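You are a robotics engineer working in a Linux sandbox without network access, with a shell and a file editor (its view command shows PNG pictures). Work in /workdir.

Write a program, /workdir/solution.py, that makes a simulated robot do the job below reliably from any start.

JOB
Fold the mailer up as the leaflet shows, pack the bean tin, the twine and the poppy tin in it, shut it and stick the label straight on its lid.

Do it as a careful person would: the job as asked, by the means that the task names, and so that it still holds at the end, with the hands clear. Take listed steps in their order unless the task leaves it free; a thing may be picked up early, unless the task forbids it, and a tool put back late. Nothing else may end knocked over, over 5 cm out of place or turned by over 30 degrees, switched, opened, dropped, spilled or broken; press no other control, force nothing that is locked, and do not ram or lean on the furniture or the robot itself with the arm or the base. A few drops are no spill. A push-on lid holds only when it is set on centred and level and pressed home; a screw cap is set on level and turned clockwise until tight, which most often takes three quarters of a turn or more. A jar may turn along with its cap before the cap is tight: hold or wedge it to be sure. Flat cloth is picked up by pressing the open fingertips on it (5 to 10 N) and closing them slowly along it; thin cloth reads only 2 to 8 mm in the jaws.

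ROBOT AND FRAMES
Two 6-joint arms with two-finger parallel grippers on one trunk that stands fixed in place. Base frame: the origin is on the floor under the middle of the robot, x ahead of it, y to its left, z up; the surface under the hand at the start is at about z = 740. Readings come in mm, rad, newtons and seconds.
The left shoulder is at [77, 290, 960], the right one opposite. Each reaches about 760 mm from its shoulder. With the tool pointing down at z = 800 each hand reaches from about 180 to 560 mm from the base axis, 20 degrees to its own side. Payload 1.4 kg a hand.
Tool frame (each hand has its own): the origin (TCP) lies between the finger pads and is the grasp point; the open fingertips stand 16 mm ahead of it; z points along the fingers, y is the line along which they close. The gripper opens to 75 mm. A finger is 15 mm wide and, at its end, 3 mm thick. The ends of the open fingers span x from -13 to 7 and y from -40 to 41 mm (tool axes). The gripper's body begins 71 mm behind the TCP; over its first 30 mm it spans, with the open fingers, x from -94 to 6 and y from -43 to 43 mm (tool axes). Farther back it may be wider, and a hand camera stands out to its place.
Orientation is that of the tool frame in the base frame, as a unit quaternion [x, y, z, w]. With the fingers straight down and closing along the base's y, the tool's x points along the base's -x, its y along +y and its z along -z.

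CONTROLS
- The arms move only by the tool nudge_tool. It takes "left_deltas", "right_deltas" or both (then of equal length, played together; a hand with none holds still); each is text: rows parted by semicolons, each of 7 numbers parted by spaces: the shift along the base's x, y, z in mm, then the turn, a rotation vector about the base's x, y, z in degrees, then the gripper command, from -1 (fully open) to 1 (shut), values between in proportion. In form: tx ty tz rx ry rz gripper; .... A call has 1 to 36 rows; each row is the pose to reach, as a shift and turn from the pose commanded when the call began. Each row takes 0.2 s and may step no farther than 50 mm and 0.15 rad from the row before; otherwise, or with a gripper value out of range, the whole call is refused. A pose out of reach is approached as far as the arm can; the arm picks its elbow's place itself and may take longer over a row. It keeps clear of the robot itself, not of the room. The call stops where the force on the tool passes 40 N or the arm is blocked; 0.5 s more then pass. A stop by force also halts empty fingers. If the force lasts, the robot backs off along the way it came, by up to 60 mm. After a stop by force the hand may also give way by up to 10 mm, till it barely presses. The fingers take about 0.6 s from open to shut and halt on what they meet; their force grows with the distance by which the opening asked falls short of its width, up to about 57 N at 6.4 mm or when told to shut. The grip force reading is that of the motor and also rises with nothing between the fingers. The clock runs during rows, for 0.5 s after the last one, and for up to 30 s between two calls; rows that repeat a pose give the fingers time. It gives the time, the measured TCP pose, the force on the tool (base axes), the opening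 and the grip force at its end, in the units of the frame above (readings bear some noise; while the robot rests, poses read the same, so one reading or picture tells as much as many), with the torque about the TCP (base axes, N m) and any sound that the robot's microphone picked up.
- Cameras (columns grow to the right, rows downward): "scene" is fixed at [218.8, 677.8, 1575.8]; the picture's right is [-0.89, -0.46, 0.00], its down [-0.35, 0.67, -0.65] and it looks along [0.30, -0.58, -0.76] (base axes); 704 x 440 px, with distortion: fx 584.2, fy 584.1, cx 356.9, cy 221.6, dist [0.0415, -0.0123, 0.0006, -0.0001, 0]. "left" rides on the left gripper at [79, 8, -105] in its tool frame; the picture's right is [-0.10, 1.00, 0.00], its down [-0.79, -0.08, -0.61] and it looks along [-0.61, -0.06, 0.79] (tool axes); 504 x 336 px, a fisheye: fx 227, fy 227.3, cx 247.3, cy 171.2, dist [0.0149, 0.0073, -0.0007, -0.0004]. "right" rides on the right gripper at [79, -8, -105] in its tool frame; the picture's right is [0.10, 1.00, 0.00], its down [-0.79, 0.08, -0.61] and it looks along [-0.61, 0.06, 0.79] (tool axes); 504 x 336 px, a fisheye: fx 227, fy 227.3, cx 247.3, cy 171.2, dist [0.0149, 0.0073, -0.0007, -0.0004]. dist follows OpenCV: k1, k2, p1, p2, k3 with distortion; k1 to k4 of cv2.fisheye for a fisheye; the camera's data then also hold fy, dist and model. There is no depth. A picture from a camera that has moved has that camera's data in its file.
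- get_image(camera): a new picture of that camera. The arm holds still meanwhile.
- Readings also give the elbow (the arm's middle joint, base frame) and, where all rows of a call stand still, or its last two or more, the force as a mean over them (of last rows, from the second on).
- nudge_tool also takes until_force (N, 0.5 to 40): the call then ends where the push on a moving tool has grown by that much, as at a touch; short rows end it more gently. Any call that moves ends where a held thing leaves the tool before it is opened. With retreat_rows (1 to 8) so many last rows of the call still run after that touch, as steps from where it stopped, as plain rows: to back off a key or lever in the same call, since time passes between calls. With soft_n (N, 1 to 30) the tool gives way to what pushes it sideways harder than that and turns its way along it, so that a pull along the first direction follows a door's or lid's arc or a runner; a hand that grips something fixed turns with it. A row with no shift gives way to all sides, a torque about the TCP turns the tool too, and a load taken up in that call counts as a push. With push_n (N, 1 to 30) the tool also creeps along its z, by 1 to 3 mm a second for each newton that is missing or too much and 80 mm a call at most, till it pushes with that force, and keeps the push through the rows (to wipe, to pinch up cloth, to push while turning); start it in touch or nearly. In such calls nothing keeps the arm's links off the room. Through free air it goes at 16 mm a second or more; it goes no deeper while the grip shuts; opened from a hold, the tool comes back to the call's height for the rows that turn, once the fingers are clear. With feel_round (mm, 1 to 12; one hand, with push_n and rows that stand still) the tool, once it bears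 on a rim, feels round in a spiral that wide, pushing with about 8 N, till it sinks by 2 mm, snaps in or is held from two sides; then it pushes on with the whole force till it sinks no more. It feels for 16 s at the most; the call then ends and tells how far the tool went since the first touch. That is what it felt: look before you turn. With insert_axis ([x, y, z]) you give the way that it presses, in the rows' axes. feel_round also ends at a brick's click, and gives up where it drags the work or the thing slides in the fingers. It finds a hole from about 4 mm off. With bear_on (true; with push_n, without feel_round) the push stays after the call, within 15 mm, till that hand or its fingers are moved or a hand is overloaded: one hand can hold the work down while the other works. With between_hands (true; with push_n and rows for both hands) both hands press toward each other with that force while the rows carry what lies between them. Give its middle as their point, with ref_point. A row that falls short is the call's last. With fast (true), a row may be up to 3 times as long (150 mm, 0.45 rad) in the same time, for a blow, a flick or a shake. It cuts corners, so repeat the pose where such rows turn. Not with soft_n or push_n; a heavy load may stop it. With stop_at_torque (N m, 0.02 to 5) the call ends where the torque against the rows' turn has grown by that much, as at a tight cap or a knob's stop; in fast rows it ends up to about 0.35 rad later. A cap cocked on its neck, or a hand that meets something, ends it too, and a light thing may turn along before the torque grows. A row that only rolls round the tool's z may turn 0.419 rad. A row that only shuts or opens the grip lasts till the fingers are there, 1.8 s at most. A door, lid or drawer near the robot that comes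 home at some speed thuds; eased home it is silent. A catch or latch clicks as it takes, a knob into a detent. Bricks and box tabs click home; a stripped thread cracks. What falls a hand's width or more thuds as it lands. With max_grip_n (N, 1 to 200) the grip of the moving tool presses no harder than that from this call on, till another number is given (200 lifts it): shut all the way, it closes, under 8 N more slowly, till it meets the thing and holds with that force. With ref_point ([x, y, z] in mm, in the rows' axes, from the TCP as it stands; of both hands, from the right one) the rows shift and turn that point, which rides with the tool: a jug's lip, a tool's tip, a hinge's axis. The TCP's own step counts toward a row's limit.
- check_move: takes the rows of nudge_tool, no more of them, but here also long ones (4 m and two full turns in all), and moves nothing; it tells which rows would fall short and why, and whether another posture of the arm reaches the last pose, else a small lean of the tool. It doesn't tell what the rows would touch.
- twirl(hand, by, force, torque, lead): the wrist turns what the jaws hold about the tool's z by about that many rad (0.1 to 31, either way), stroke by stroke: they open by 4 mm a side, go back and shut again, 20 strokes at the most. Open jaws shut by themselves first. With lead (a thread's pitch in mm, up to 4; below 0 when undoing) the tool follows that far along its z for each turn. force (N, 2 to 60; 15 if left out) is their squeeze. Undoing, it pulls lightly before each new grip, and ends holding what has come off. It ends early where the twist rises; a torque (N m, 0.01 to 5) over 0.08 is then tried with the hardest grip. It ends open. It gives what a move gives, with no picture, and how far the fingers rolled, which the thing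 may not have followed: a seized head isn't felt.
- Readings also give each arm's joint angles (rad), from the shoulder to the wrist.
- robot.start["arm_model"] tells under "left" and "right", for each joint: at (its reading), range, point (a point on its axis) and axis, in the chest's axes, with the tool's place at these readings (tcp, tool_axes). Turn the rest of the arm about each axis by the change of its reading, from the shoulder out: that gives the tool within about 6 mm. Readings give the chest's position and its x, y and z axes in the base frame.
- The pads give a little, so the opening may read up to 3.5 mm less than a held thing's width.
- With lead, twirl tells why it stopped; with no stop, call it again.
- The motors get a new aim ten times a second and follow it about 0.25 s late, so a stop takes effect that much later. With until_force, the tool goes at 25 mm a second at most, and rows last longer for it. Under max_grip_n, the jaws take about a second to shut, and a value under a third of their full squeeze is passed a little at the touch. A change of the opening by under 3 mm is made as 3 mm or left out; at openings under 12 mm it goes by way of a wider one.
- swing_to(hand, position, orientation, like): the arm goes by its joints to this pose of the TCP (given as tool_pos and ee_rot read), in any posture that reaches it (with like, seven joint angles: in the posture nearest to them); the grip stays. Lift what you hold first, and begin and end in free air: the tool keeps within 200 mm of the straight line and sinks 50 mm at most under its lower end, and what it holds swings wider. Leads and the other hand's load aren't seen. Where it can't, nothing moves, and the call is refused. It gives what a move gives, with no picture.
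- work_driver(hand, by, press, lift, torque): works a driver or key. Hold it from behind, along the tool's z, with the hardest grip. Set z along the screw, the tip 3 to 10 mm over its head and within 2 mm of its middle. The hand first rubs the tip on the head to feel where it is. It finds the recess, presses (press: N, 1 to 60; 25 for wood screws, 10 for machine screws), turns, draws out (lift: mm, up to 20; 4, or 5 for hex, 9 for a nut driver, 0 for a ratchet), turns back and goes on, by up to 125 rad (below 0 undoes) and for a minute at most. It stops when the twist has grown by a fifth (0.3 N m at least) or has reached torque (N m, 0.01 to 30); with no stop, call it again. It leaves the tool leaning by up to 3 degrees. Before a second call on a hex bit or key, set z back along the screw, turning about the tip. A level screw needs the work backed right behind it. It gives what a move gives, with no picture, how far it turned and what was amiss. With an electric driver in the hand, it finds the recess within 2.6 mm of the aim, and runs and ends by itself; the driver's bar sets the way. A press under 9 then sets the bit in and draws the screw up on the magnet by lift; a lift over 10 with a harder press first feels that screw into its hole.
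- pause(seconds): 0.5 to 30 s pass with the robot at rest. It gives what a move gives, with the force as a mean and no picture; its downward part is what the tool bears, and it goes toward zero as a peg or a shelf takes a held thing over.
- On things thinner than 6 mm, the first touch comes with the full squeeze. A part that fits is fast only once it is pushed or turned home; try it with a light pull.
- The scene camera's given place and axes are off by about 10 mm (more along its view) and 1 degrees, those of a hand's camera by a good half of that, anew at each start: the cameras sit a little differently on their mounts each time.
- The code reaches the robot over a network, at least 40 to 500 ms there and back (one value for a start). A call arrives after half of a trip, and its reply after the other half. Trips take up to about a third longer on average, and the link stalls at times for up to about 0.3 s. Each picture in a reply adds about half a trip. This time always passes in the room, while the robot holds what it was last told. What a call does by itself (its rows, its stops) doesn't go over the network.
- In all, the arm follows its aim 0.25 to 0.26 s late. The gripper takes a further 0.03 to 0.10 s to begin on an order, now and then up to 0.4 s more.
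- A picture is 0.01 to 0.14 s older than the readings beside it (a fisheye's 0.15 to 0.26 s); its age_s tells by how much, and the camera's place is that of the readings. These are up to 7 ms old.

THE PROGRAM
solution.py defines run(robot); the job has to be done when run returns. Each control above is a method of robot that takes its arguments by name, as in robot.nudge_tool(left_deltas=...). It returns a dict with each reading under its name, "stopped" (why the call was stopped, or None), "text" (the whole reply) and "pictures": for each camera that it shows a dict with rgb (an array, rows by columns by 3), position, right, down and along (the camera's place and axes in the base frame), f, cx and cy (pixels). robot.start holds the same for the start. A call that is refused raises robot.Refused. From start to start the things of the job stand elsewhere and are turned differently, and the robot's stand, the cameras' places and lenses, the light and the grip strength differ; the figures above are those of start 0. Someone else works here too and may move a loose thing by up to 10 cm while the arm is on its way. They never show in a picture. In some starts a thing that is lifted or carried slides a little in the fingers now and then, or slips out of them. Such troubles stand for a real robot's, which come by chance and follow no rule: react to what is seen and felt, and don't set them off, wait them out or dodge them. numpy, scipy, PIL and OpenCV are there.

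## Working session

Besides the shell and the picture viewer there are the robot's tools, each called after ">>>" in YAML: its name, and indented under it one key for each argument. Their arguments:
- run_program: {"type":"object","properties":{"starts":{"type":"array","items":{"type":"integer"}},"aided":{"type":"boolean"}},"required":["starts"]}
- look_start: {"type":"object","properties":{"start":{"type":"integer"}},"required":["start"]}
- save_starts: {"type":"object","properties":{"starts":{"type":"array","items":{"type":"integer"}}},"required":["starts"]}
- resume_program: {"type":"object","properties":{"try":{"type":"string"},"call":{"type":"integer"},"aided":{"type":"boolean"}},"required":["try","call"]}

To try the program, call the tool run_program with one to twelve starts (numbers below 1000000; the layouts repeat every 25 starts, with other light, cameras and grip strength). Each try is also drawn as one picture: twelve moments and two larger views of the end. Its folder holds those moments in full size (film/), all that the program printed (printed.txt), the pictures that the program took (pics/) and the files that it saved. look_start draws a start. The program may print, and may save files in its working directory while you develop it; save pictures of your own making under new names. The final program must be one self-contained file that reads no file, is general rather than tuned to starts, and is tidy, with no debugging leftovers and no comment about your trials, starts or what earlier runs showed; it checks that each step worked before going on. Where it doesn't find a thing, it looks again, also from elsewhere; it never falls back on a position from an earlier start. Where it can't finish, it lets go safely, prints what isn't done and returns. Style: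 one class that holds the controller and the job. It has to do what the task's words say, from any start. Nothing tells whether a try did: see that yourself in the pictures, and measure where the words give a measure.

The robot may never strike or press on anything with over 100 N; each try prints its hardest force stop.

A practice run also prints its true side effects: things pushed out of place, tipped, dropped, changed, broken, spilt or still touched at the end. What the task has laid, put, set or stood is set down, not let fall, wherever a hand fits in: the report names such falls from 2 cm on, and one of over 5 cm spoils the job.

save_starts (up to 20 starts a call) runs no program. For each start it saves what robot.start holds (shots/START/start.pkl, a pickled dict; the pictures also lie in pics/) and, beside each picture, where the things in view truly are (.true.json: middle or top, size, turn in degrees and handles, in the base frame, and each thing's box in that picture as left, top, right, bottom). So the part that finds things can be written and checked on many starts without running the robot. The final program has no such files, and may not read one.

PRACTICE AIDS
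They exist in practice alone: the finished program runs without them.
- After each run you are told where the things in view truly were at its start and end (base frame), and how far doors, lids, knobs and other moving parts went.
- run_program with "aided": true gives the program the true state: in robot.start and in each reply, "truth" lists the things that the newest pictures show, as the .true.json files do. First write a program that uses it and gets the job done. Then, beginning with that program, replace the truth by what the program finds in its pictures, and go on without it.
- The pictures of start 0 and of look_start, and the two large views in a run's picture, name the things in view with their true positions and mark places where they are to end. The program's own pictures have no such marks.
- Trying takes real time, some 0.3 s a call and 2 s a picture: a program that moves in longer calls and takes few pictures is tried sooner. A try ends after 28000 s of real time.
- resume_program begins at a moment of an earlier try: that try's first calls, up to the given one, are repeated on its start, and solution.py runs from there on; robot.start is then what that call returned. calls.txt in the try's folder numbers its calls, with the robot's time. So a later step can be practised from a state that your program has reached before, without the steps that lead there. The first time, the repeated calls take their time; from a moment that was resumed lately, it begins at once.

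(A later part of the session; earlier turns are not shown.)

```bash
cd /workdir/src && cat p1_math.py p2_vision.py
```

```text
"""Fold the mailer, pack the bean tin, the twine and the poppy tin, shut it and label it.

Lengths are in mm, forces in N, joint angles in rad, all other angles in degrees.
The arms are soft and sit some degrees off their readings, so they are first calibrated
on the flat mailer; the mailer itself is followed by fitting a folding model to pictures.
"""
from types import SimpleNamespace as Record

import cv2
import numpy as np
from scipy.spatial.transform import Rotation

HANDS = ('left', 'right')
SIDE = {'left': 1, 'right': -1}
OTHER = {'left': 'right', 'right': 'left'}
TABLE = 740.
UP = np.array([0, 0, 1.])
NO_PUSH = (0, 0, 0)


# ---------------------------------------------------------------- rotations

def unit(vector):
    return np.asarray(vector, float) / (np.linalg.norm(vector) + 1e-12)


def rotation(vector):
    """Matrix of a rotation vector (rad)."""
    return cv2.Rodrigues(np.asarray(vector, float))[0]


def rotvec(matrix):
    return Rotation.from_matrix(matrix).as_rotvec()


def about(axis, degrees):
    return rotation(np.asarray(axis, float) * np.radians(degrees))


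def yawed(degrees):
    return about(UP, degrees)


def pitched(degrees):
    """Swings a tool that points down so that it points ahead by this much."""
    return about((0, -1, 0), degrees)


def heading(vector):
    return np.degrees(np.arctan2(vector[1], vector[0]))


def wrapped(degrees, period=360):
    return (degrees + period / 2) % period - period / 2


def level(degrees):
    """Level unit vector with this heading."""
    return yawed(degrees)[:, 0]


def leaning(lean):
    """Tool axes for (ahead, inward, roll) of a left hand that points down; a matrix stays as it is."""
    if np.ndim(lean) == 2:
        return lean
    ahead, inward, roll = lean
    return about((-inward, -ahead, 0), 1) @ yawed(roll) @ np.diag([-1., 1, -1])


# ---------------------------------------------------------------- arms

JOINT_LOW = np.array([-2.583, -1.536, 0.035, -1.536, 0.035, -2.059])
JOINT_HIGH = np.array([3.019, 2.059, 3.054, 1.536, 3.107, 2.059])
JOINT_MIDDLE = np.array([0, 0.5, 1.5, 1, 1.57, 0])
STIFFNESS = np.array([80, 80, 80, 10, 10, 10.])             # N m / rad
FRICTION_LAG = np.array([9, 29, 20, 18, 17, 18]) * 1e-3     # by which a moving joint trails
FRICTION_BIAS = np.array([0, -4, -2, 0, 0, 0]) * 1e-3
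LINK_MASSES = np.array([1.47, 0.98, 0.47, 0.40, 0.7])
UPPER_ARM, FOREARM, WRIST_LINK = 264., np.array([245, 0, 60.]), 74.
FLANGE_TO_TOOL = np.array([[0, 0, 1.], [0, 1, 0], [-1, 0, 0]])
WRIST_TO_TCP = np.array([44, 0, 166.4])
TIP = np.array([-3, 0, 16.])                                # between the fingertips, in tool axes
FULL_GAP = 75.
HAND_CORNERS = np.array([(x, y, z) for xs, half, zs in (((-10, 4), 41, (16,)), ((-94, 7), 60, (-62, -72)),
                                                        ((-94, 6), 43, (-101,)), ((71, 101), 21, (-99, -127)))
                         for x in xs for y in (-half, half) for z in zs], float)
TRUNK_FRONT, TRUNK_TOP = 170, 868

# An arm's errors: joint offsets, camera place and turn, sag, backlash by motion and by load,
# place and turn of the arm's foot, joint scales. These are their likely sizes.
ERROR_SIZES = np.r_[[.03] * 6, [4] * 3, [.01] * 3, [.005] * 3, .02, .05, .05, [.01] * 12,
                    [5] * 3, [.012] * 3, [.01] * 6]


def shoulder(hand):
    return np.array([60.2, 300. * SIDE[hand], 960])


def chain(hand, joints):
    """Place and axes of the tool, then a point on each joint's axis and the axes themselves."""
    side = SIDE[hand]
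    trunk = rotation(-side * joints[0] * UP)
    across = trunk[:, 1]
    upper, fore, wrist = (rotation(across * angle) @ trunk for angle in np.cumsum(joints[1:4] - [0, np.pi / 2, 0]))
    points = np.cumsum([shoulder(hand), 20 * trunk[:, 0], UPPER_ARM * upper[:, 2], fore @ FOREARM,
                        WRIST_LINK * wrist[:, 0], np.zeros(3)], axis=0)
    flange = wrist @ rotation(side * (joints[4] - np.pi / 2) * UP)
    turn = flange @ rotation([-side * joints[5], 0, 0]) @ FLANGE_TO_TOOL
    axes = np.array([-side * UP, across, across, across, side * wrist[:, 2], -side * flange[:, 0]])
    return points[5] + turn @ WRIST_TO_TCP, turn, points, axes


def forward(hand, joints):
    return chain(hand, joints)[:2]


def inverse(hand, place, turn):
    """Joint angles for a tool pose, and their margin to the limits (below 0: out of reach)."""
    side = SIDE[hand]
    wrist = place - turn @ WRIST_TO_TCP - shoulder(hand)
    yaw = np.arctan2(wrist[1], wrist[0])
    local = rotation(-yaw * UP) @ turn
    swing = np.arcsin(np.clip(local[1, 2], -1, 1))
    pitch = np.arctan2(-local[2, 2], local[0, 2])
    rest = (rotation([0, pitch, 0]) @ rotation(swing * UP)).T @ local @ FLANGE_TO_TOOL.T
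    out = np.hypot(wrist[0], wrist[1]) - 20 - WRIST_LINK * np.cos(pitch)
    high = wrist[2] + WRIST_LINK * np.sin(pitch)
    fore, span = np.linalg.norm(FOREARM), np.hypot(out, high)
    bend = np.arccos(np.clip((span ** 2 - UPPER_ARM ** 2 - fore ** 2) / (2 * UPPER_ARM * fore), -1, 1))
    lift = np.arctan2(out, high) - np.arctan2(fore * np.sin(bend), UPPER_ARM + fore * np.cos(bend))
    elbow = bend + np.arctan2(FOREARM[2], FOREARM[0])
    joints = np.array([-side * yaw, lift, elbow, pitch - lift - elbow + np.pi / 2, np.pi / 2 + side * swing,
                       -side * np.arctan2(rest[2, 1], rest[1, 1])])
    return joints, min((joints - JOINT_LOW).min(), (JOINT_HIGH - joints).min(), (UPPER_ARM + fore - span) / 100)


def reach_margin(hand, tip, turn):
    return inverse(hand, tip - turn @ TIP, turn)[1]


def tip_jacobian(hand, joints):
    """Motion of the fingertips (m) and turn of the tool for each joint, 6 by 6."""
    place, turn, points, axes = chain(hand, joints)
    return np.hstack([np.cross(axes, (place + turn @ TIP - points) / 1000), axes])


def gravity_torques(hand, joints):
    _, turn, points, axes = chain(hand, joints)
    masses = np.vstack([(points[1:4] + points[2:5]) / 2, points[4] + turn @ [0, 0, 20], points[4] + turn @ [5, 0, 80]])
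    moments = np.array([LINK_MASSES[k:] @ (masses[k:] - points[k + 1]) for k in range(5)]) / 1000
    return np.r_[0, -9.81 * (axes[1:, 0] * moments[:, 1] - axes[1:, 1] * moments[:, 0])]


def true_pose(hand, errors, joints, motion):
    """Where the fingertips really are at these joint readings, reached in the directions `motion`."""
    load = gravity_torques(hand, joints)
    place, turn = forward(hand, joints + errors[:6] + errors[12:18] * load + errors[18:24] * motion
                          + errors[24:30] * np.tanh(load / 0.1) + errors[36:] * (joints - JOINT_MIDDLE))
    foot, tilt = shoulder(hand), rotation(errors[33:36])
    return tilt @ (place + turn @ TIP - foot) + foot + errors[30:33], tilt @ turn


def hand_camera(hand, errors, tip, turn):
    """Place and axes of a hand's camera."""
    along = unit([-0.607, -0.0615 * SIDE[hand], 0.792])
    down = unit(np.cross(along, [-0.1 * SIDE[hand], 0.995, 0]))
    axes = np.column_stack([np.cross(down, along), down, along])
    return tip + turn @ ([79, 8 * SIDE[hand], -105] + errors[6:9] - TIP), turn @ rotation(errors[9:12]) @ axes


def clear_of_trunk(place, turn):
    """The nearest pose ahead in which the hand is off the robot's trunk."""
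    corners = place + HAND_CORNERS @ turn.T
    inside = np.minimum(TRUNK_FRONT - corners[:, 0], TRUNK_TOP - corners[:, 2])
    return place + [max(0, inside.max()), 0, 0], turn


def between(start, end, count):
    """Poses on the straight way from one pose to another, the last included."""
    swing = rotvec(end[1] @ start[1].T)
    return [(start[0] + (end[0] - start[0]) * k / count, rotation(swing * k / count) @ start[1])
            for k in range(1, count + 1)]


def strides(start, end, shift, turn):
    """How many steps of this shift (mm) and turn (rad) lie between two poses."""
    return max(np.linalg.norm(end[0] - start[0]) / shift, np.linalg.norm(rotvec(end[1] @ start[1].T)) / turn)


# ---------------------------------------------------------------- the mailer

CARD = 3.
WALL_X, WALL_Y, WALL_HEIGHT = 61.3, 98.9, 73.
LID_X, TUCK_X, INNER_Y, STRIP_END = 134.2, 253.7, 178.5, 249.


def oblong(x0, x1, y0, y1):
    return [(x0, y0), (x1, y0), (x1, y1), (x0, y1)]


def mailer_panels():
    """Name -> parent, point on the crease, crease axis, outline in the flat blank (x to the lid, y left).

    The base itself may rock about its back crease.
    """
    def both(half):
        return half + [(x, -y) for x, y in half[::-1]]

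    ear = [(65, 95.2), (65, 150), (67.5, 153.3), (118, 153), (131, 128), (133, 95.2)]
    panels = {
        'base': (None, (WALL_X, 0), (0, 1), oblong(-WALL_X, WALL_X, -WALL_Y, WALL_Y)),
        'front': ('base', (-WALL_X, 0), (0, 1),
                  both([(-WALL_X, 95.2), (-134.3, 95.2), (-134.3, 10.6), (-126.8, 7.3), (-123.8, 0.1)])),
        'back': ('base', (WALL_X, 0), (0, -1), oblong(WALL_X, LID_X, -95.2, 95.2)),
        'lid': ('back', (LID_X, 0), (0, -1), oblong(LID_X, TUCK_X, -87.2, 87.2)),
        'tuck': ('lid', (TUCK_X, 0), (0, -1), both([(TUCK_X, 83), (305, 82.3), (315.5, 78), (319.7, 68)]))}
    sides = {
        'front_ear': ('front', 95.2, [(-x, y) for x, y in ear]),
        'back_ear': ('back', 95.2, ear),
        'wing': ('lid', 87.2, [(137, 87.2), (143, 110), (160, 132.5), (187, 150.6), (223, 150.6), (245, 87.2)]),
        'outer': ('base', WALL_Y, oblong(-62, 62, WALL_Y, 171.8)),
        'top': ('outer', 171.8, oblong(-58.7, 58.7, 171.8, INNER_Y)),
        'inner': ('top', INNER_Y, [(-58.5, INNER_Y), (58.5, INNER_Y), (56, STRIP_END), (-56, STRIP_END)])}
    for hand, side in SIDE.items():
        for name, (parent, crease, outline) in sides.items():
            panels[f'{hand} {name}'] = (f'{hand} {parent}' if parent in sides else parent, (0, side * crease),
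                                        (side, 0), [(x, side * y) for x, y in outline])
    return panels


PANELS = mailer_panels()
PARTS = list(PANELS)
PARENTS = [None if parent is None else PARTS.index(parent) for parent, *_ in PANELS.values()]
CREASE_POINTS = np.array([(*point, 0.) for _, point, _, _ in PANELS.values()])
CREASE_AXES = np.array([(*axis, 0.) for _, _, axis, _ in PANELS.values()])
# A state of the mailer is an array: its place, two small tilts, its yaw, then each crease's angle.
SLOT = {name: k for k, name in enumerate(['x', 'y', 'z', 'roll', 'pitch', 'yaw'] + PARTS)}


def flat_state(x, y, yaw):
    return np.r_[x, y, TABLE + CARD / 2, 0, 0, yaw, np.zeros(len(PARTS))]


def panel_frames(state):
    """For each panel, the turn and shift that take points of the flat blank to the room."""
    root = yawed(state[5]) @ about((state[3], state[4], 0), 1), state[:3]
    frames = []
    for parent, point, axis, angle in zip(PARENTS, CREASE_POINTS, CREASE_AXES, state[6:]):
        turn, shift = root if parent is None else frames[parent]
        fold = about(axis, angle)
        frames.append((turn @ fold, shift + turn @ (point - fold @ point)))
    return np.array([turn for turn, _ in frames]), np.array([shift for _, shift in frames])


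def panel(name, **angles):
    """Turn and shift of a middle or left panel in the mailer's own frame, folded by the named angles."""
    state = np.zeros(len(SLOT))
    for crease, angle in angles.items():
        state[SLOT.get(crease) or SLOT['left ' + crease]] = angle
    turns, shifts = panel_frames(state)
    k = PARTS.index(name if name in PANELS else 'left ' + name)
    return turns[k], shifts[k]


def on_panel(name, point, **angles):
    turn, shift = panel(name, **angles)
    return turn @ point + shift


def panel_outlines(state):
    return [np.array([(x, y, 0) for x, y in outline]) @ turn.T + shift
            for (*_, outline), turn, shift in zip(PANELS.values(), *panel_frames(state))]


# ---------------------------------------------------------------- pictures

WOOD_TINT = np.array([-0.14, 0.22])     # logs of green over red and of green over blue, in white light
MAP_CORNER, MAP_CELL, MAP_SIZE = np.array([60., -620]), 4., (225, 320)


def project(view, points):
    lens = view.lens
    x, y, z = np.moveaxis((np.asarray(points, float) - view.eye) @ view.axes, -1, 0)
    k = lens['dist']
    if lens['model'] == 'fisheye':
        radius = np.hypot(x, y) + 1e-9
        angle = np.arctan2(radius, z)
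        scale = angle * np.polyval([*k[3::-1], 1], angle ** 2) / radius
    else:
        z = np.maximum(z, 1e-6)
        scale = np.polyval([k[1], k[0], 1], np.minimum((x * x + y * y) / z ** 2, 2)) / z
    return np.stack([lens['cx'] + lens['f'] * x * scale, lens['cy'] + lens['fy'] * y * scale], -1)


def sight_lines(view, pixels):
    """Unit vectors from the camera through these pixels."""
    lens = view.lens
    x, y = (pixels[..., 0] - lens['cx']) / lens['f'], (pixels[..., 1] - lens['cy']) / lens['fy']
    fisheye = lens['model'] == 'fisheye'
    terms = [*lens['dist'][3 if fisheye else 1::-1], 1]
    seen = radius = np.hypot(x, y) + 1e-9
    for _ in range(5):
        radius = seen / np.polyval(terms, radius ** 2)
    angle = radius if fisheye else np.arctan(radius)
    return np.stack([x * np.sin(angle) / seen, y * np.sin(angle) / seen, np.cos(angle)], -1) @ view.axes.T


def onto_level(view, lines, height=TABLE):
    """Where lines of sight meet a level plane (x and y)."""
    return view.eye[:2] + lines[..., :2] * (height - view.eye[2]) / np.minimum(lines[..., 2:], -1e-3)


def sample(image, pixels):
    flat = np.asarray(pixels, np.float32).reshape(len(pixels), -1, 2)
    return cv2.remap(image, flat, None, cv2.INTER_LINEAR).reshape(pixels.shape[:-1])


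def tints(rgb):
    smooth = cv2.GaussianBlur(rgb.astype(np.float32), (0, 0), 0.7) + 4
    return smooth, np.log(smooth[..., 1:2] / smooth[..., ::2])


def colour_cast(rgb):
    """The camera's colour cast, from the wood of the table."""
    smooth, tint = tints(rgb)
    warmth = tint[..., 1] - tint[..., 0]
    wood = (warmth > 0.26) & (warmth < 0.5) & (tint[..., 0] < 0.08) & (smooth[..., 1] > 60)
    return np.median(tint[wood], axis=0) - WOOD_TINT if wood.sum() > 2000 else None


def colour_layers(rgb, cast):
    """Images that tell green card, wood and the rest apart."""
    smooth, tint = tints(rgb)
    over_red, over_blue = np.moveaxis(tint - cast, -1, 0).astype(np.float32)
    bright = smooth[..., 1]
    green = (over_red > 0.22) & (over_blue > 0.07) & (bright > 22)
    wood = (over_red < -0.05) & (over_red > -0.35) & (over_blue > 0.11) & (over_blue < 0.6) & (bright > 35)
    return dict(over_red=over_red, over_blue=over_blue, bright=bright, green=green, wood=wood,
                excess=bright * (1 - np.exp(-over_red)))


def map_points():
    cells = np.stack(np.indices(MAP_SIZE), -1) * MAP_CELL + MAP_CORNER
    return np.dstack([cells, np.full(MAP_SIZE, TABLE)])


def drawn(outlines):
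    """A map of the table with these outlines filled in."""
    image = np.zeros(MAP_SIZE, np.uint8)
    for outline in outlines:
        cells = (np.asarray(outline)[:, :2] - MAP_CORNER) / MAP_CELL
        cv2.fillPoly(image, [np.round(cells[:, ::-1] * 16).clip(-3e4, 3e4).astype(np.int32)], 1, shift=4)
    return image


def from_above(view, layer):
    return sample(np.float32(layer), project(view, map_points()))


# ---------------------------------------------------------------- fitting the mailer to pictures

def edge_marks(spacing=7):
    """Points along all panel edges: their panel, place in the flat blank and direction."""
    parts, places, directions = [], [], []
    for part, (*_, outline) in enumerate(PANELS.values()):
        corners = np.array([(x, y, 0) for x, y in outline])
        for start, end in zip(corners, np.roll(corners, -1, axis=0)):
            count = int(np.linalg.norm(end - start) // spacing)
            parts += [part] * count
            places += [start + (end - start) * (k + 0.5) / count for k in range(count)]
            directions += [unit(end - start)] * count
    return np.array(parts), np.array(places), np.array(directions)


def blank_raster():
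    """Which panel each square millimetre of the flat blank belongs to, as a bit."""
    raster = np.zeros((480, 520), np.int32)
    for part, (*_, outline) in enumerate(PANELS.values()):
        filled = cv2.fillPoly(np.zeros(raster.shape, np.uint8),
                              [np.int32(np.round((np.array(outline) + RASTER_ZERO)[:, ::-1] * 16))], 1, shift=4)
        raster |= filled.astype(np.int32) << part
    return raster


def carried_by():
    """[panel, crease]: whether folding that crease moves that panel."""
    table = np.eye(len(PARTS), dtype=bool)
    for part, parent in enumerate(PARENTS):
        if parent is not None:
            table[part] |= table[parent]
    return table


RASTER_ZERO = np.array([145, 260])
MARK_PARTS, MARK_PLACES, MARK_DIRECTIONS = edge_marks()
RASTER, CARRIED = blank_raster(), carried_by()


def depths(frames, eye, lines):
    """[panel, line]: how far along each line of sight each panel is met (inf: not at all)."""
    turns, shifts = frames
    start = np.einsum('kij,ki->kj', turns, eye - shifts)[:, None]
    along = lines @ turns
    depth = -start[..., 2] / (along[..., 2] + 1e-12)
    cells = np.clip(start[..., :2] + depth[..., None] * along[..., :2] + RASTER_ZERO + 0.5,
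                    0, np.array(RASTER.shape) - 1).astype(int)
    hit = RASTER[cells[..., 0], cells[..., 1]] >> np.arange(len(PARTS))[:, None] & 1
    return np.where((hit > 0) & (depth > 0), depth, np.inf)


def unhidden(view, lines, distances):
    """Whether things this far along the lines of sight are clear of the arms."""
    offsets = view.arms[:, :3] - view.eye
    along = lines @ offsets.T
    aside = (offsets ** 2).sum(1) - along ** 2
    return ~((aside < view.arms[:, 3] ** 2) & (along > 0) & (along < np.reshape(distances, (-1, 1)))).any(1)


def silhouette(view, frames):
    """Edge marks on the mailer's outline as this camera sees it, with their outward normals in the picture."""
    turns, shifts = frames[0][MARK_PARTS], frames[1][MARK_PARTS]
    middle = np.einsum('nij,nj->ni', turns, MARK_PLACES) + shifts
    facing = np.sign(((view.eye - middle) * turns[..., 2]).sum(1, keepdims=True))
    points = middle + facing * turns[..., 2] * CARD / 2
    pixels = project(view, middle)
    tangents = project(view, middle + np.einsum('nij,nj->ni', turns, MARK_DIRECTIONS)) - pixels
    normals = tangents[:, ::-1] * [1, -1] / (np.linalg.norm(tangents, axis=1, keepdims=True) + 1e-9)
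    ahead, behind = (np.isfinite(depths(frames, view.eye, sight_lines(view, pixels + normals * k))).any(0)
                     for k in (2.5, -2.5))
    distances = np.linalg.norm(middle - view.eye, axis=1)
    keep = ((ahead != behind) & (sample(view.usable, pixels) > 0.99)
            & unhidden(view, (middle - view.eye) / distances[:, None], distances))
    return MARK_PARTS[keep], points[keep], np.where(ahead[:, None], -normals, normals)[keep]


def edge_offsets(view, pixels, normals, reach):
    """How far along each normal the green ends, and how far that edge is trusted."""
    offsets = np.arange(-reach - 3, reach + 3.01, 0.5)
    line = pixels[:, None] + offsets[:, None] * normals[:, None]
    over_red, excess = sample(view.over_red, line), sample(view.excess, line)
    fall = excess[:, 4:-8] - excess[:, 8:-4]
    score = np.where((over_red[:, :-12] > 0.24) & (over_red[:, 12:] < 0.12), fall, 0)
    best = (score * (1 - 0.3 * np.abs(offsets[6:-6]) / reach)).argmax(1).clip(1, fall.shape[1] - 2)
    rows = np.arange(len(best))
    before, peak, after = fall[rows, best - 1], fall[rows, best], fall[rows, best + 1]
    fine = np.clip((before - after) / (2 * (before + after - 2 * peak) - 1e-9), -1, 1)
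    trust = np.where(over_red[rows, best + 12] < -0.05, 1, 0.25) * (score[rows, best] > 0)
    return offsets[6:-6][best] + fine / 2, trust


def corrected(view, change):
    """The view with its camera shifted (mm) and turned (rad)."""
    return Record(**{**vars(view), 'eye': view.eye + change[:3], 'axes': rotation(change[3:]) @ view.axes})


def fit_edges(views, state, spread, reaches):
    """Fit the state (known to within spread) and each camera's pose to the edges of the green card."""
    size = len(state)
    scale = np.concatenate([spread, *(np.repeat(view.doubt, 3) for view in views)])
    solution = np.zeros(len(scale))
    for reach in reaches:
        change = solution * scale
        frames = panel_frames(state + change[:size])
        axes = np.einsum('kij,kj->ki', frames[0], CREASE_AXES)
        pivots = np.einsum('kij,kj->ki', frames[0], CREASE_POINTS) + frames[1]
        blocks, misses, trusts = [], [], []
        for k, view in enumerate(views):
            own = slice(size + 6 * k, size + 6 * k + 6)
            view = corrected(view, change[own])
            parts, points, normals = silhouette(view, frames)
            if len(parts) == 0:
                continue
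            pixels = project(view, points)
            miss, trust = edge_offsets(view, pixels, normals, reach)
            slope = np.column_stack([((project(view, points + step) - pixels) * normals).sum(1) for step in np.eye(3)])
            block = np.zeros((len(parts), len(scale)))
            block[:, :3] = slope
            block[:, 3:6] = np.radians(np.cross(points - state[:3], slope) @ yawed(state[5]))
            block[:, 6:size] = np.radians((np.cross(points[:, None] - pivots, slope[:, None]) * axes).sum(2)) * CARRIED[parts]
            block[:, own] = -np.hstack([slope, np.cross(points - view.eye, slope)])
            blocks.append(block * scale), misses.append(miss), trusts.append(trust)
        if not blocks:
            return Record(state=state, found=0, share=0, spread=spread)
        block, miss, trust = np.vstack(blocks), np.concatenate(misses), np.concatenate(trusts)
        move, noise = np.zeros(len(scale)), max(1, reach / 4)
        for _ in range(4):
            weight = trust / (1 + ((miss - block @ move) / noise) ** 2) ** 2 / noise ** 2
            normal = block.T @ (block * weight[:, None]) + np.eye(len(scale))
            move = np.linalg.solve(normal, block.T @ (weight * miss) - solution)
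        solution += move
    found = int(((trust > 0) & (np.abs(miss - block @ move) < 1.5)).sum())
    change, covariance = solution * scale, np.linalg.inv(normal) * np.outer(scale, scale)
    return Record(state=state + change[:size], spread=np.sqrt(np.diag(covariance))[:size], found=found,
                  share=found / len(miss), camera=change[size:size + 6], camera_cover=covariance[size:size + 6, size:size + 6])


def green_votes(view):
    """1 where a picture shows card, -1 where it shows the table, near 0 where something else may hide either."""
    return np.where(view.green, 1, np.where(view.wood, -1, -0.25 * (view.bright > 90))) * view.usable


def best_state(views, candidates):
    """The candidate whose silhouette covers the green best."""
    scores = np.zeros(len(candidates))
    frames = [panel_frames(state) for state in candidates]
    corners = np.vstack([np.vstack(panel_outlines(state)) for state in candidates])
    for view in views:
        pixels = project(view, corners)
        low, high = (np.clip(bound, 0, view.bright.shape[::-1]).astype(int) for bound in (pixels.min(0) - 15, pixels.max(0) + 15))
        grid = np.stack(np.meshgrid(*(np.arange(a, b, 4) for a, b in zip(low, high))), -1).reshape(-1, 2)
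        votes, lines = green_votes(view)[grid[:, 1], grid[:, 0]], sight_lines(view, grid)
        keep = (votes != 0) & ((votes > 0) | unhidden(view, lines, np.inf))
        scores += [np.isfinite(depths(frame, view.eye, lines[keep])).any(0) @ votes[keep] for frame in frames]
    return candidates[int(scores.argmax())]


def search_table(view, state, yaws):
    """The state moved to wherever on the table its silhouette matches the green best."""
    votes, best = np.pad(from_above(view, green_votes(view)), 60), (-np.inf, state)
    for yaw in yaws:
        trial = state.copy()
        trial[5] += yaw
        shadow = drawn(onto_level(view, outline - view.eye) for outline in panel_outlines(trial))
        column, row, width, height = cv2.boundingRect(shadow)
        if width > 0:
            match = cv2.matchTemplate(votes, np.float32(shadow[row:row + height, column:column + width]), cv2.TM_CCORR)
            trial[:2] += (np.array(np.unravel_index(match.argmax(), match.shape)) - 60 - [row, column]) * MAP_CELL
            best = max(best, (match.max(), trial), key=lambda pair: pair[0])
    return best[1]


# ---------------------------------------------------------------- the goods and the label

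TIN = np.array([(x, y, z) for x in (-35, 35) for y in (-24, 24) for z in (1, 16)], float)
REEL = np.array([(*level(angle)[:2] * 27, z) for angle in range(0, 360, 15) for z in (2, 17)])
GOODS = {'bean tin': TIN, 'twine': REEL, 'poppy tin': TIN}
LABEL_LENGTH, LABEL_WIDTH, FEEDER_HEIGHT = 91., 110., 75.
LABEL = np.array([(x * LABEL_LENGTH / 2, y * LABEL_WIDTH / 2, FEEDER_HEIGHT) for x in (-1, 1) for y in (-1, 1)])
FEEDER = np.array([(x, y, 0.) for x, y in oblong(-46, 96, -60, 60)])       # with the label, about its middle
COMPASS = np.array([level(angle)[:2] for angle in range(0, 360, 8)])


def colour_of(view, name):
    """The pixels that have the colour of a thing."""
    red, blue = view.over_red, view.over_blue
    if name == 'bean tin':
        return (red < -0.55) & (blue > -0.3) & (blue < 0.45)
    if name == 'poppy tin':
        return (red < -0.12) & (blue < -0.45)
    if name == 'twine':
        return (red > 0.22) & (blue > 0.12) & (view.bright > 18)
    return (np.abs(red) < 0.1) & (np.abs(blue) < 0.1) & (view.bright > 140)


def blobs(mask):
    mask = cv2.morphologyEx(np.uint8(mask), cv2.MORPH_CLOSE, np.ones((3, 3), np.uint8))
    contours = cv2.findContours(mask, cv2.RETR_EXTERNAL, cv2.CHAIN_APPROX_NONE)[0]
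    return [contour[:, 0].astype(float) for contour in contours if len(contour) > 30]


def fit_shape(view, contour, shape):
    """Place and yaw of a convex shape on the table that fills a contour, and by how much it misses."""
    height = TABLE + shape[:, 2].max()
    outline = onto_level(view, sight_lines(view, contour), height)
    extents = (outline @ COMPASS.T).max(0)
    place, yaw = np.r_[(outline.min(0) + outline.max(0)) / 2, TABLE], 0
    for span in (90, 8, 1.5):
        trials = []
        for angle in yaw + np.linspace(-span, span, 19):
            corners = onto_level(view, place + shape @ yawed(angle).T - view.eye, height)
            gaps = extents - (corners @ COMPASS.T).max(0)
            shift = 2 * gaps @ COMPASS / len(COMPASS)
            trials.append((np.std(gaps - COMPASS @ shift), angle, gaps.mean(), shift))
        miss, yaw, excess, shift = min(trials, key=lambda trial: trial[0])
        place[:2] += shift
    return Record(place=place, yaw=wrapped(yaw, 180), miss=np.hypot(miss, excess / 2))
```

```bash
cd /workdir/src && cat p3a_tables.py p3_control.py p4_see.py
```

```text
# ---------------------------------------------------------------- paths of the fingertips

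# What the right hand passes low over, beside the blank.
HAND_ROOM = [(-140, 0), (-140, -185), (-65, -185), (-65, -292), (65, -292), (65, -200), (420, -175), (420, 0)]
# Back wall: (angle, distance behind the card, lean), then (angle, radius, distance, lean, push, drag to the crease).
BACK_SWEEP = ((20, 27, (30, 65, 0)), (40, 25, (25, 68, 10)), (60, 20, (15, 68, 15)), (80, 16, (10, 62, 10)),
              (100, 13, (8, 50, 0)), (120, 7, (0, 35, 0)))
BACK_PRESS = ((130, 170, 7, (-5, 25, 0), 1, 1), (135, 120, 6, (-6, 22, 0), 1.4, 1.4), (136, 80, 6, (-6, 22, 0), 2.2, 2.2),
              (138, 58, 5, (-6, 22, 0), 3, 2), (152, 58, 4, (-3, 18, 0), 5), (165, 58, 3, (0, 12, 0), 7),
              (172, 58, 2, (0, 12, 0), 10))
BACK_RELEASE = ((165, 58, 3, (0, 12, 0), 2), (138, 70, 8, (-6, 22, 0), 0), (120, 130, 10, (-8, 35, 0), 0),
                (100, 200, 16, (5, 50, 0), 0), (80, 230, 25, (10, 55, 0), 0))
# Ears: (angle, distance behind the card, lean).
EAR_SWEEP = {'front': ((0, 6, (20, 15, -90)), (30, 9, (20, 30, -90)), (60, 11, (12, 40, -85)), (90, 10, (8, 42, -80)),
                       (120, 9, (6, 42, -80)), (145, 8, (5, 38, -80)), (160, 8, (5, 30, -80))),
             'back': ((0, 10, (0, 45, 10)), (30, 8, (0, 47, 25)), (60, 7, (10, 45, 35)), (90, 6, (20, 45, 40)),
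                      (120, 4, (25, 48, 40)), (145, 5, (30, 45, 40)), (160, 5, (35, 42, 40)))}
# Side walls: (outer, top and inner crease, radius on the inner wall, lean, gap, push, drag).
ROLL_X = -12
ROLL_PATH = ((65, 5, 28, 15, 55, 30, 0.5, 0), (88, 8, 30, 15, 55, 60, 1, 0), (90, 20, 32, 15, 55, 70, 4),
             (90, 40, 34, 15, 55, 70, 5), (90, 60, 36, 17, 55, 70, 5), (90, 78, 40, 23, 48, 65, 4),
             (90, 84, 55, 31, 32, 48, 3), (90, 88, 70, 39, 14, 33, 2), (90, 88, 82, 45, 3, 22, 1))


# ---------------------------------------------------------------- the controller and the job

def step(at=None, lean=None, **more):
    """A waypoint in the mailer's frame, with y outward on the moving hand's side; see MailerJob.waypoint."""
    return dict(at=at, lean=lean, **more)


def wait(rows):
    return step(rows=rows)


# Stances (fingertips, lean) from which a hand's camera sees the mailer.
LOW_VIEW = (-15, 175, 170), (8, 8, -75)
HIGH_VIEW = (-30, 205, 235), (8, 28, -75)
FRONT_VIEW = (-70, 150, 235), (15, 15, -40)
# Places of the fingertips that leave the scene camera's view free.
ASIDE = {'left': np.array([235, 50, 985.]), 'right': np.array([240, -500, 985.])}
UNKNOWNS = {'left': np.arange(42), 'right': np.arange(42, 84), 'scene': np.arange(84, 90)}


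class MailerJob:
    def __init__(self, robot):
        self.robot = robot
        self.reading = robot.start
        self.random = np.random.default_rng(1)
        self.casts = {}
        self.clicks = 0
        self.sights = []
        self.guess = np.zeros(90)
        self.guess_size = np.r_[ERROR_SIZES, ERROR_SIZES, [15] * 3, [0.025] * 3]
        self.calibration = self.guess.copy()
        self.state = flat_state(0, 0, 0)
        self.things = {}
        self.arms = {}
        for hand in HANDS:
            self.arms[hand] = Record(lag=FRICTION_LAG, bias=FRICTION_BIAS, trails=[], lean=(0, 0, 0), gap=FULL_GAP,
                                     astray=True, extra=np.zeros(3))
            self.take_over(hand)

    # ------------------------------------------------------------ readings

    def read_pose(self, hand):
        return (np.array(self.reading[hand + '_tool_pos'], float),
                Rotation.from_quat(self.reading[hand + '_ee_rot']).as_matrix())

    def read_joints(self, hand):
        """The joint angles, and for each the way it last moved (it trails its command)."""
        joints = inverse(hand, *self.read_pose(hand))[0]
        return joints, np.tanh((inverse(hand, *self.arms[hand].sent)[0] - joints) / 0.008)

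    def errors(self, hand):
        return self.calibration[UNKNOWNS[hand]]

    def pose(self, hand):
        """Where the fingertips are, and the tool's axes."""
        return true_pose(hand, self.errors(hand), *self.read_joints(hand))

    def opening(self, hand):
        return self.reading[hand + '_opening']

    def take_over(self, hand):
        """Go on from where the arm stands."""
        arm = self.arms[hand]
        arm.sent = self.read_pose(hand)
        arm.joints, arm.motion, arm.load = self.read_joints(hand)[0], np.zeros(6), np.zeros(6)
        arm.goal = self.pose(hand)

    def anchor(self, hand, turned=False):
        """Make the place where the fingertips have come to rest their goal."""
        arm = self.arms[hand]
        tip, turn = self.pose(hand)
        arm.goal = tip, turn if turned else arm.goal[1]
        arm.joints = self.solve(hand, *arm.goal, arm.motion)

    # ------------------------------------------------------------ moving

    def solve(self, hand, tip, turn, motion):
        """Joint readings at which the fingertips really have this pose."""
        aim, aim_turn = tip - turn @ TIP, turn
        for _ in range(3):
            got, got_turn = true_pose(hand, self.errors(hand), inverse(hand, aim, aim_turn)[0], motion)
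            aim, aim_turn = aim + (tip - turn @ TIP) - (got - got_turn @ TIP), turn @ got_turn.T @ aim_turn
        joints, margin = inverse(hand, aim, aim_turn)
        if margin < -0.2:
            raise RuntimeError(f'the {hand} hand cannot reach {np.round(tip)}')
        return joints

    def play(self, hand, plan, **options):
        """Run through (joints, gap, load), commanding ahead by the joints' friction and by their give under the load."""
        arm, rows = self.arms[hand], []
        last = arm.sent
        for joints, gap, load in plan:
            arm.motion = np.clip(arm.motion + (joints - arm.joints) / 0.002, -1, 1)
            arm.joints, arm.gap, arm.load = joints, gap, load
            ahead = joints + arm.bias + arm.motion * arm.lag + tip_jacobian(hand, joints) @ load / STIFFNESS
            pose = clear_of_trunk(*forward(hand, np.clip(ahead, JOINT_LOW + 0.01, JOINT_HIGH - 0.01)))
            rows += [(*part, 1 - 2 * gap / FULL_GAP) for part in between(last, pose, int(strides(last, pose, 48, 0.145)) + 1)]
            last = pose
        for first in range(0, len(rows), 36):
            batch = rows[first:first + 36]
            deltas = ';'.join(' '.join(f'{value:.2f}' for value in (
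                *(place - arm.sent[0]), *np.degrees(rotvec(turn @ arm.sent[1].T)), grip)) for place, turn, grip in batch)
            self.reading = self.robot.nudge_tool(**{hand + '_deltas': deltas}, **options)
            self.clicks += self.reading['text'].count('click')
            arm.sent = batch[-1][:2]
            if self.reading['stopped'] or 'out of reach' in self.reading['text']:
                arm.astray = not self.reading['stopped']
                self.take_over(hand)
                return False
        return True

    def glide(self, hand, *waypoints, **options):
        """Straight lines through waypoints in the room.

        Each may give: tip, turn, gap, load (force and torque to press with), pace (mm a row) and least rows.
        """
        arm, plan = self.arms[hand], []
        pose, gap, load, joints, motion = arm.goal, arm.gap, arm.load, arm.joints, arm.motion
        for point in waypoints:
            goal = np.array(point.get('tip', pose[0]), float), point.get('turn', pose[1])
            gap, new_load = point.get('gap', gap), np.r_[point.get('load', load), 0, 0, 0][:6]
            count = max(int(strides(pose, goal, point.get('pace', 10), 0.1)) + 1, point.get('rows', 1))
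            for k, part in enumerate(between(pose, goal, count), 1):
                before, joints = joints, self.solve(hand, *part, motion)
                motion = np.clip(motion + (joints - before) / 0.002, -1, 1)
                plan.append((joints, gap, load + (new_load - load) * k / count))
            pose, load = goal, new_load
        arm.goal = pose
        return self.play(hand, plan, **options)

    def sweep(self, hand, joints, gap=None):
        """Through free air, evenly in all joints."""
        arm = self.arms[hand]
        poses = [forward(hand, part) for part in np.linspace(arm.joints, joints, 11)]
        count = int(10 * max(strides(a, b, 40, 0.12) for a, b in zip(poses, poses[1:]))) + 1
        arm.goal = true_pose(hand, self.errors(hand), joints, np.zeros(6))
        return self.play(hand, [(part, arm.gap if gap is None else gap, np.zeros(6))
                                for part in [*np.linspace(arm.joints, joints, count + 1)[1:], joints]])

    def swing(self, hand, place, turn):
        """Let the robot itself plan the way; this also makes its commanded pose known."""
        like = np.insert(inverse(hand, place, turn)[0], 2, 0)
        self.reading = self.robot.swing_to(hand=hand, position=place.tolist(), like=like.tolist(),
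                                           orientation=Rotation.from_matrix(turn).as_quat().tolist())
        self.take_over(hand)
        if not self.reading['stopped']:
            self.arms[hand].sent = place, turn
        self.arms[hand].astray = False

    def travel(self, hand, tip, turn, gap=None):
        if self.arms[hand].astray:
            self.swing(hand, *self.read_pose(hand))
        return self.sweep(hand, self.solve(hand, np.asarray(tip, float), turn, np.zeros(6)), gap)

    def go_aside(self, hand):
        self.travel(hand, ASIDE[hand], yawed(heading(ASIDE[hand] - shoulder(hand))) @ leaning((0, 0, 0)))

    # ------------------------------------------------------------ moving about the mailer

    def site(self, hand):
        """Origin and axes of the mailer's frame; for the right hand it is mirrored."""
        return np.r_[self.state[:2], TABLE + CARD / 2], yawed(self.state[5]) * [1, SIDE[hand], 1]

    def waypoint(self, hand, at=None, lean=None, push=None, twist=NO_PUSH, finger=0, **more):
        """A step as a waypoint in the room.

        `at` is where the middle of the fingertips is to be, or with `finger`, the point
        that far along the closing line; `push` and `twist` are what the hand presses with.
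        """
        arm, side = self.arms[hand], SIDE[hand]
        origin, axes = self.site(hand)
        if lean is not None:
            arm.lean = lean
        more['turn'] = axes @ leaning(arm.lean) * [1, side, 1]
        if at is not None:
            more['tip'] = origin + axes @ at - more['turn'][:, 1] * side * finger
        if push is not None:
            more['load'] = np.r_[axes @ push, side * axes @ twist]
        return more

    def move(self, hand, *steps, **options):
        return self.glide(hand, *(self.waypoint(hand, **one) for one in steps), **options)

    def fly(self, hand, at, lean, gap=None, finger=0):
        point = self.waypoint(hand, at, lean, finger=finger)
        return self.travel(hand, point['tip'], point['turn'], gap)

    def insist(self, hand, one):
        """A step with the extra push (4 N at most) that the lag in the steps before has asked for."""
        arm = self.arms[hand]
        point = self.waypoint(hand, **one)
        point['load'] = point['load'] + np.r_[arm.extra, 0, 0, 0]
        self.glide(hand, point, {})
        slopes = tip_jacobian(hand, arm.joints)[:, :3]
        give = 1000 * slopes.T @ (slopes / STIFFNESS[:, None]) + 1.5 * np.eye(3)
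        lag = arm.goal[0] - self.pose(hand)[0]
        extra = arm.extra + 0.7 * np.linalg.solve(give, unit(lag) * max(0, np.linalg.norm(lag) - 2))
        arm.extra = unit(extra) * min(4, np.linalg.norm(extra))

    def where(self, hand):
        """The fingertips in the mailer's frame."""
        origin, axes = self.site(hand)
        return axes.T @ (self.pose(hand)[0] - origin)

    def rise(self, hand, height):
        """Stop pressing and go straight up."""
        tip = self.arms[hand].goal[0]
        self.glide(hand, dict(load=NO_PUSH), dict(tip=[*tip[:2], max(tip[2], TABLE + height)], pace=25))

    def hold_down(self, hand, at, lean, force, gap, height):
        self.fly(hand, (*at, height), lean, gap)
        self.move(hand, step((*at, 12), pace=20), step((*at, 3), pace=4), step(push=(0, 0, -force), rows=3))

    def pinch_wall(self, hand, at, lean, force):
        """Take a standing wall from above and press the mailer on the table by it."""
        self.fly(hand, (*at[:2], 115), lean, 35)
        self.move(hand, step(at, pace=12), step(gap=0, rows=5), max_grip_n=30)
        self.anchor(hand)
        self.move(hand, step(push=(0, 0, -force), rows=3))

    def let_go(self, hand):
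        self.move(hand, step(push=NO_PUSH, rows=2), step(gap=35, rows=3), max_grip_n=200)
        self.rise(hand, 125)
        self.fly(hand, *HIGH_VIEW)

    def until(self, what, done, act, tries=3):
        """Act till `done` holds."""
        for attempt in range(tries):
            if done():
                return
            act(attempt)
        if not done():
            raise RuntimeError(what)

    # ------------------------------------------------------------ seeing

    def arm_spheres(self, hand):
        """Balls (x, y, z, radius) that cover an arm."""
        place, turn, points, _ = chain(hand, self.read_joints(hand)[0])
        links = np.vstack([np.linspace(points[k], points[k + 1], 6) for k in (1, 2, 3)])
        half = self.opening(hand) / 2
        parts = np.array([(-44, 0, -140, 45), (-44, 0, -85, 62), (-20, 0, -35, 28 + half / 2), (0, half, 0, 16),
                          (0, -half, 0, 16), (85, 0, -113, 30), (35, 0, -116, 20)])
        return np.vstack([np.c_[links, np.full(len(links), 55)], np.c_[place + parts[:, :3] @ turn.T, parts[:, 3]]])

    def camera_pose(self, sight, calibration):
        values = calibration[UNKNOWNS[sight.camera]]
        if sight.camera == 'scene':
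            return sight.given[0] + values[:3], rotation(values[3:]) @ sight.given[1]
        return hand_camera(sight.camera, values, *true_pose(sight.camera, values, *sight.given))

    def see(self, camera):
        """A new picture with its colour layers and the camera's pose."""
        picture = self.robot.get_image(camera=camera)['pictures'][camera]
        if self.casts.get(camera) is None:
            self.casts[camera] = colour_cast(picture['rgb'])
        view = Record(camera=camera, lens={key: picture[key] for key in ('model', 'dist', 'f', 'fy', 'cx', 'cy')},
                      **colour_layers(picture['rgb'], 0 if self.casts[camera] is None else self.casts[camera]))
        blind = np.pad(np.zeros(np.subtract(view.green.shape, 2), bool), 1, constant_values=True)
        if camera == 'scene':
            left, _, right = np.linalg.svd(np.column_stack([picture[key] for key in ('right', 'down', 'along')]))
            view.given, view.doubt = (np.array(picture['position'], float), left @ right), (1, 0.001)
        else:
            view.given = self.read_joints(camera)
            view.doubt = (4, 0.012) if self.arms[camera].load.any() else (1, 0.003)
            dark = cv2.connectedComponents(np.uint8((view.bright < 105) & ~view.green & ~view.wood))[1]
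            own = np.unique(dark[-8, [20, dark.shape[1] // 2, -20]])
            blind |= np.isin(dark, own[own > 0])
        view.usable = np.float32(cv2.dilate(np.uint8(blind), np.ones((9, 9), np.uint8)) == 0)
        view.arms = np.vstack([self.arm_spheres(hand) for hand in HANDS if hand != camera])
        view.eye, view.axes = self.camera_pose(view, self.calibration)
        return view

    def angle(self, crease):
        return self.state[SLOT[crease]]

    def expect(self, angles):
        for crease, angle in angles.items():
            self.state[SLOT[crease]] = angle

    def estimate(self, views, unsure):
        """Fit the mailer to pictures; `unsure` gives the range of the creases that may have changed much."""
        state = self.state.copy()
        spread = np.r_[12, 12, 0.7, 0.6, 0.6, 4, 0.3, np.full(len(PARTS) - 1, 4.)]
        for crease in unsure:
            spread[SLOT[crease]] = 10
        for reaches in ((12, 7), (7, 4, 3)):
            for crease, (low, high) in unsure.items():
                trials = np.tile(state, (int((high - low) / 4) + 2, 1))
                trials[1:, SLOT[crease]] = np.linspace(low, high, len(trials) - 1)
                if crease == 'base':
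                    trials[:, SLOT['back']] = np.maximum(trials[:, SLOT['back']], trials[:, SLOT['base']])
                state = best_state(views, trials)
            fit = fit_edges(views, state, spread, reaches)
            state = fit.state
        return fit

    def look(self, hand, stance=HIGH_VIEW, unsure=None):
        """Find the mailer's place and folds anew, if need be from elsewhere and all over the table."""
        unsure = unsure or {}
        for where in (stance, FRONT_VIEW, HIGH_VIEW):
            self.fly(hand, *where)
            views = [self.see(camera) for camera in (hand, OTHER[hand], 'scene')]
            fit, known = self.estimate(views, unsure), self.state
            for view in (views[0], views[2]):
                if fit.share < 0.55:
                    self.state = search_table(view, known, range(-60, 61, 5))
                    fit = max(fit, self.estimate(views, unsure), key=lambda one: one.found)
            self.state = known
            if fit.share >= 0.55 and fit.found > 40:
                self.state = fit.state
                return
        raise RuntimeError('the mailer cannot be made out')

    # ------------------------------------------------------------ calibration on the flat mailer

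    def misfit(self, sight, calibration):
        """Weighted gap between where the model puts a camera and where its picture of the blank does."""
        x, y, yaw = calibration[sight.blank]
        eye, axes = self.camera_pose(sight, calibration)
        return sight.weight @ np.r_[eye - [x, y, 0] - yawed(yaw) @ sight.eye, rotvec(axes @ (yawed(yaw) @ sight.axes).T)]

    def measure_blank(self, view):
        """The camera's pose as the outline of the flat blank tells it."""
        view.doubt = 20, 0.08
        fit = fit_edges([view], self.state, np.zeros(len(SLOT)), (20, 14, 9, 5, 3, 3))
        if fit.share < 0.7:
            seen = search_table(view, self.state, range(-12, 13, 3))
            turn = yawed(self.state[5] - seen[5])
            view.eye, view.axes = self.state[:3] + turn @ (view.eye - seen[:3]), turn @ view.axes
            fit = fit_edges([view], self.state, np.zeros(len(SLOT)), (20, 14, 9, 5, 3, 3))
        return fit

    def learn(self, view):
        """Add a picture of the flat blank to the calibration."""
        fit = self.measure_blank(view)
        if fit.share < 0.7 or fit.found < 60:
            return False
        view, back = corrected(view, fit.camera), yawed(-self.state[5])
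        cover = fit.camera_cover + np.diag([0.4] * 3 + [0.0015] * 3) ** 2
        sight = Record(camera=view.camera, given=view.given, blank=len(self.guess) - np.array([3, 2, 1]),
                       eye=back @ (view.eye - [*self.state[:2], 0]), axes=back @ view.axes,
                       weight=np.linalg.cholesky(np.linalg.inv(cover)).T)
        sight.columns = np.r_[UNKNOWNS[view.camera], sight.blank]
        nudges = np.diag(self.guess_size)[sight.columns] / 100
        sight.slopes = np.column_stack([self.misfit(sight, self.calibration + nudge) - self.misfit(sight, self.calibration - nudge)
                                        for nudge in nudges]) * 50
        self.sights.append(sight)
        self.adjust()
        return True

    def adjust(self):
        """Robust least squares over all sights for both arms, the scene camera and the blank's places."""
        for forgiving in (False, True):
            normal, pull = np.eye(len(self.guess)), (self.guess - self.calibration) / self.guess_size
            for sight in self.sights:
                misfit = self.misfit(sight, self.calibration)
                weight = 1 / (1 + misfit @ misfit / 60) if forgiving else 1
                normal[np.ix_(sight.columns, sight.columns)] += weight * sight.slopes.T @ sight.slopes
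                pull[sight.columns] -= weight * sight.slopes.T @ misfit
            self.calibration = self.calibration + np.linalg.solve(normal, pull) * self.guess_size
        self.state = flat_state(*self.calibration[-3:])

    def safe_pose(self, hand, joints):
        """Whether the hand is well off the table, the label feeder, the leaflet and the trunk."""
        place, turn = forward(hand, joints)
        x, y, z = (place + HAND_CORNERS @ turn.T).T
        return bool(np.all((z > np.where((y > 160) | (x < 205), 885, 800)) & (x < 610)))

    def viewpoint(self, hand):
        """Joint angles for a picture of the blank from a random side, safely reached."""
        centre, axes = self.site('left')
        for _ in range(3000):
            tip = centre + axes @ self.random.uniform((-60, -130, 65), (140, 130, 180))
            turn = yawed(heading(tip - shoulder(hand))) @ leaning(self.random.uniform((-8, -42, -105), (40, 42, 105)))
            joints, margin = inverse(hand, tip - turn @ TIP, turn)
            eye, camera = hand_camera(hand, np.zeros(42), tip, turn)
            x, y, _ = axes.T @ (eye + camera[:, 2] * (TABLE - eye[2]) / min(camera[2, 2], -0.1) - centre)
            if margin > 0.08 and camera[2, 2] < -0.55 and eye[2] > 860 and -60 < x < 240 and abs(y) < 150 and all(
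                    self.safe_pose(hand, part) for part in np.linspace(self.arms[hand].joints, joints, 12)[1:]):
                return joints
        raise RuntimeError('there is no room to look at the mailer')

    def learn_friction(self, hand):
        """How far each joint trails its command in either direction."""
        arm = self.arms[hand]
        arm.trails.append((arm.motion, inverse(hand, *arm.sent)[0] - self.read_joints(hand)[0]))
        motions, trails = np.moveaxis(arm.trails, 0, -1)
        low, high = (np.array([np.median([*trails[k][motions[k] * sign > 0.9], FRICTION_BIAS[k] + sign * FRICTION_LAG[k]])
                               for k in range(6)]) for sign in (-1, 1))
        arm.bias, arm.lag = (high + low) / 2, (high - low) / 2

    def find_blank(self):
        """The flat mailer as the scene camera sees it, with the arms out of the way."""
        for hand in ('right', 'left'):
            self.go_aside(hand)
        for _ in range(3):
            view = self.see('scene')
            view.doubt = view.doubt if self.sights else (15, 0.025)
            state = search_table(view, flat_state(400, 0, 0), range(-180, 180, 5))
            fit = fit_edges([view], state, np.r_[20, 20, 0, 0, 0, 5, np.zeros(len(PARTS))], (12, 8, 5, 3, 3))
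            if fit.share > 0.6 and fit.found > 80:
                self.state = fit.state
                return view
        raise RuntimeError('the flat mailer is not found')

    def calibrate(self, counts):
        """Picture the flat blank from many sides; begin again if it is moved meanwhile."""
        view = self.find_blank()
        for _ in range(3):
            before = list(self.sights), self.guess, self.guess_size, self.calibration
            place = self.state[[0, 1, 5]]
            self.guess, self.calibration = np.r_[self.guess, place], np.r_[self.calibration, place]
            self.guess_size = np.r_[self.guess_size, 50, 50, 5]
            self.learn(view)
            learnt = [self.calibrate_hand(hand, count) for hand, count in counts.items()]
            assumed = self.state
            view = self.find_blank()
            if all(learnt) and np.all(np.abs(self.state - assumed)[[0, 1, 5]] < (4, 4, 1.2)):
                return view
            self.sights, self.guess, self.guess_size, self.calibration = before
            view = self.find_blank()
        raise RuntimeError('the arms cannot be calibrated')

    def calibrate_hand(self, hand, count):
        self.travel(OTHER[hand], [270, -430 * SIDE[hand], 985], leaning((0, 0, 0)))
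        self.travel(hand, [350, 130 * SIDE[hand], 940], leaning((0, 0, 0)), FULL_GAP)
        good = 0
        for _ in range(2 * count):
            if good < count:
                self.sweep(hand, self.viewpoint(hand))
                self.learn_friction(hand)
                good += self.learn(self.see(hand))
        self.rise(hand, 190)
        self.travel(hand, [300, 300 * SIDE[hand], 985], leaning((0, 0, 0)))
        return good == count

    def survey_table(self, view):
        """The table's near and right edges, and how far it is free behind the mailer."""
        top = cv2.morphologyEx(np.uint8(from_above(view, view.wood | view.green) > 0.5), cv2.MORPH_CLOSE, np.ones((3, 3), np.uint8))
        regions = cv2.connectedComponents(top)[1]
        top = regions == np.bincount(regions[top > 0]).argmax()
        wood = top & (from_above(view, view.wood) > 0.5)
        x, y = map_points()[:, 0, 0], map_points()[0, :, 1]
        lane = top[x > 600][:, (y > -130) & (y < 60)]
        self.table = Record(near=x[np.argmax(wood.sum(1) > 12)], right=y[np.argmax(wood.sum(0) > 20)],
                            far=np.percentile(x[x > 600][lane.argmin(0)], 35) - MAP_CELL / 2)
```

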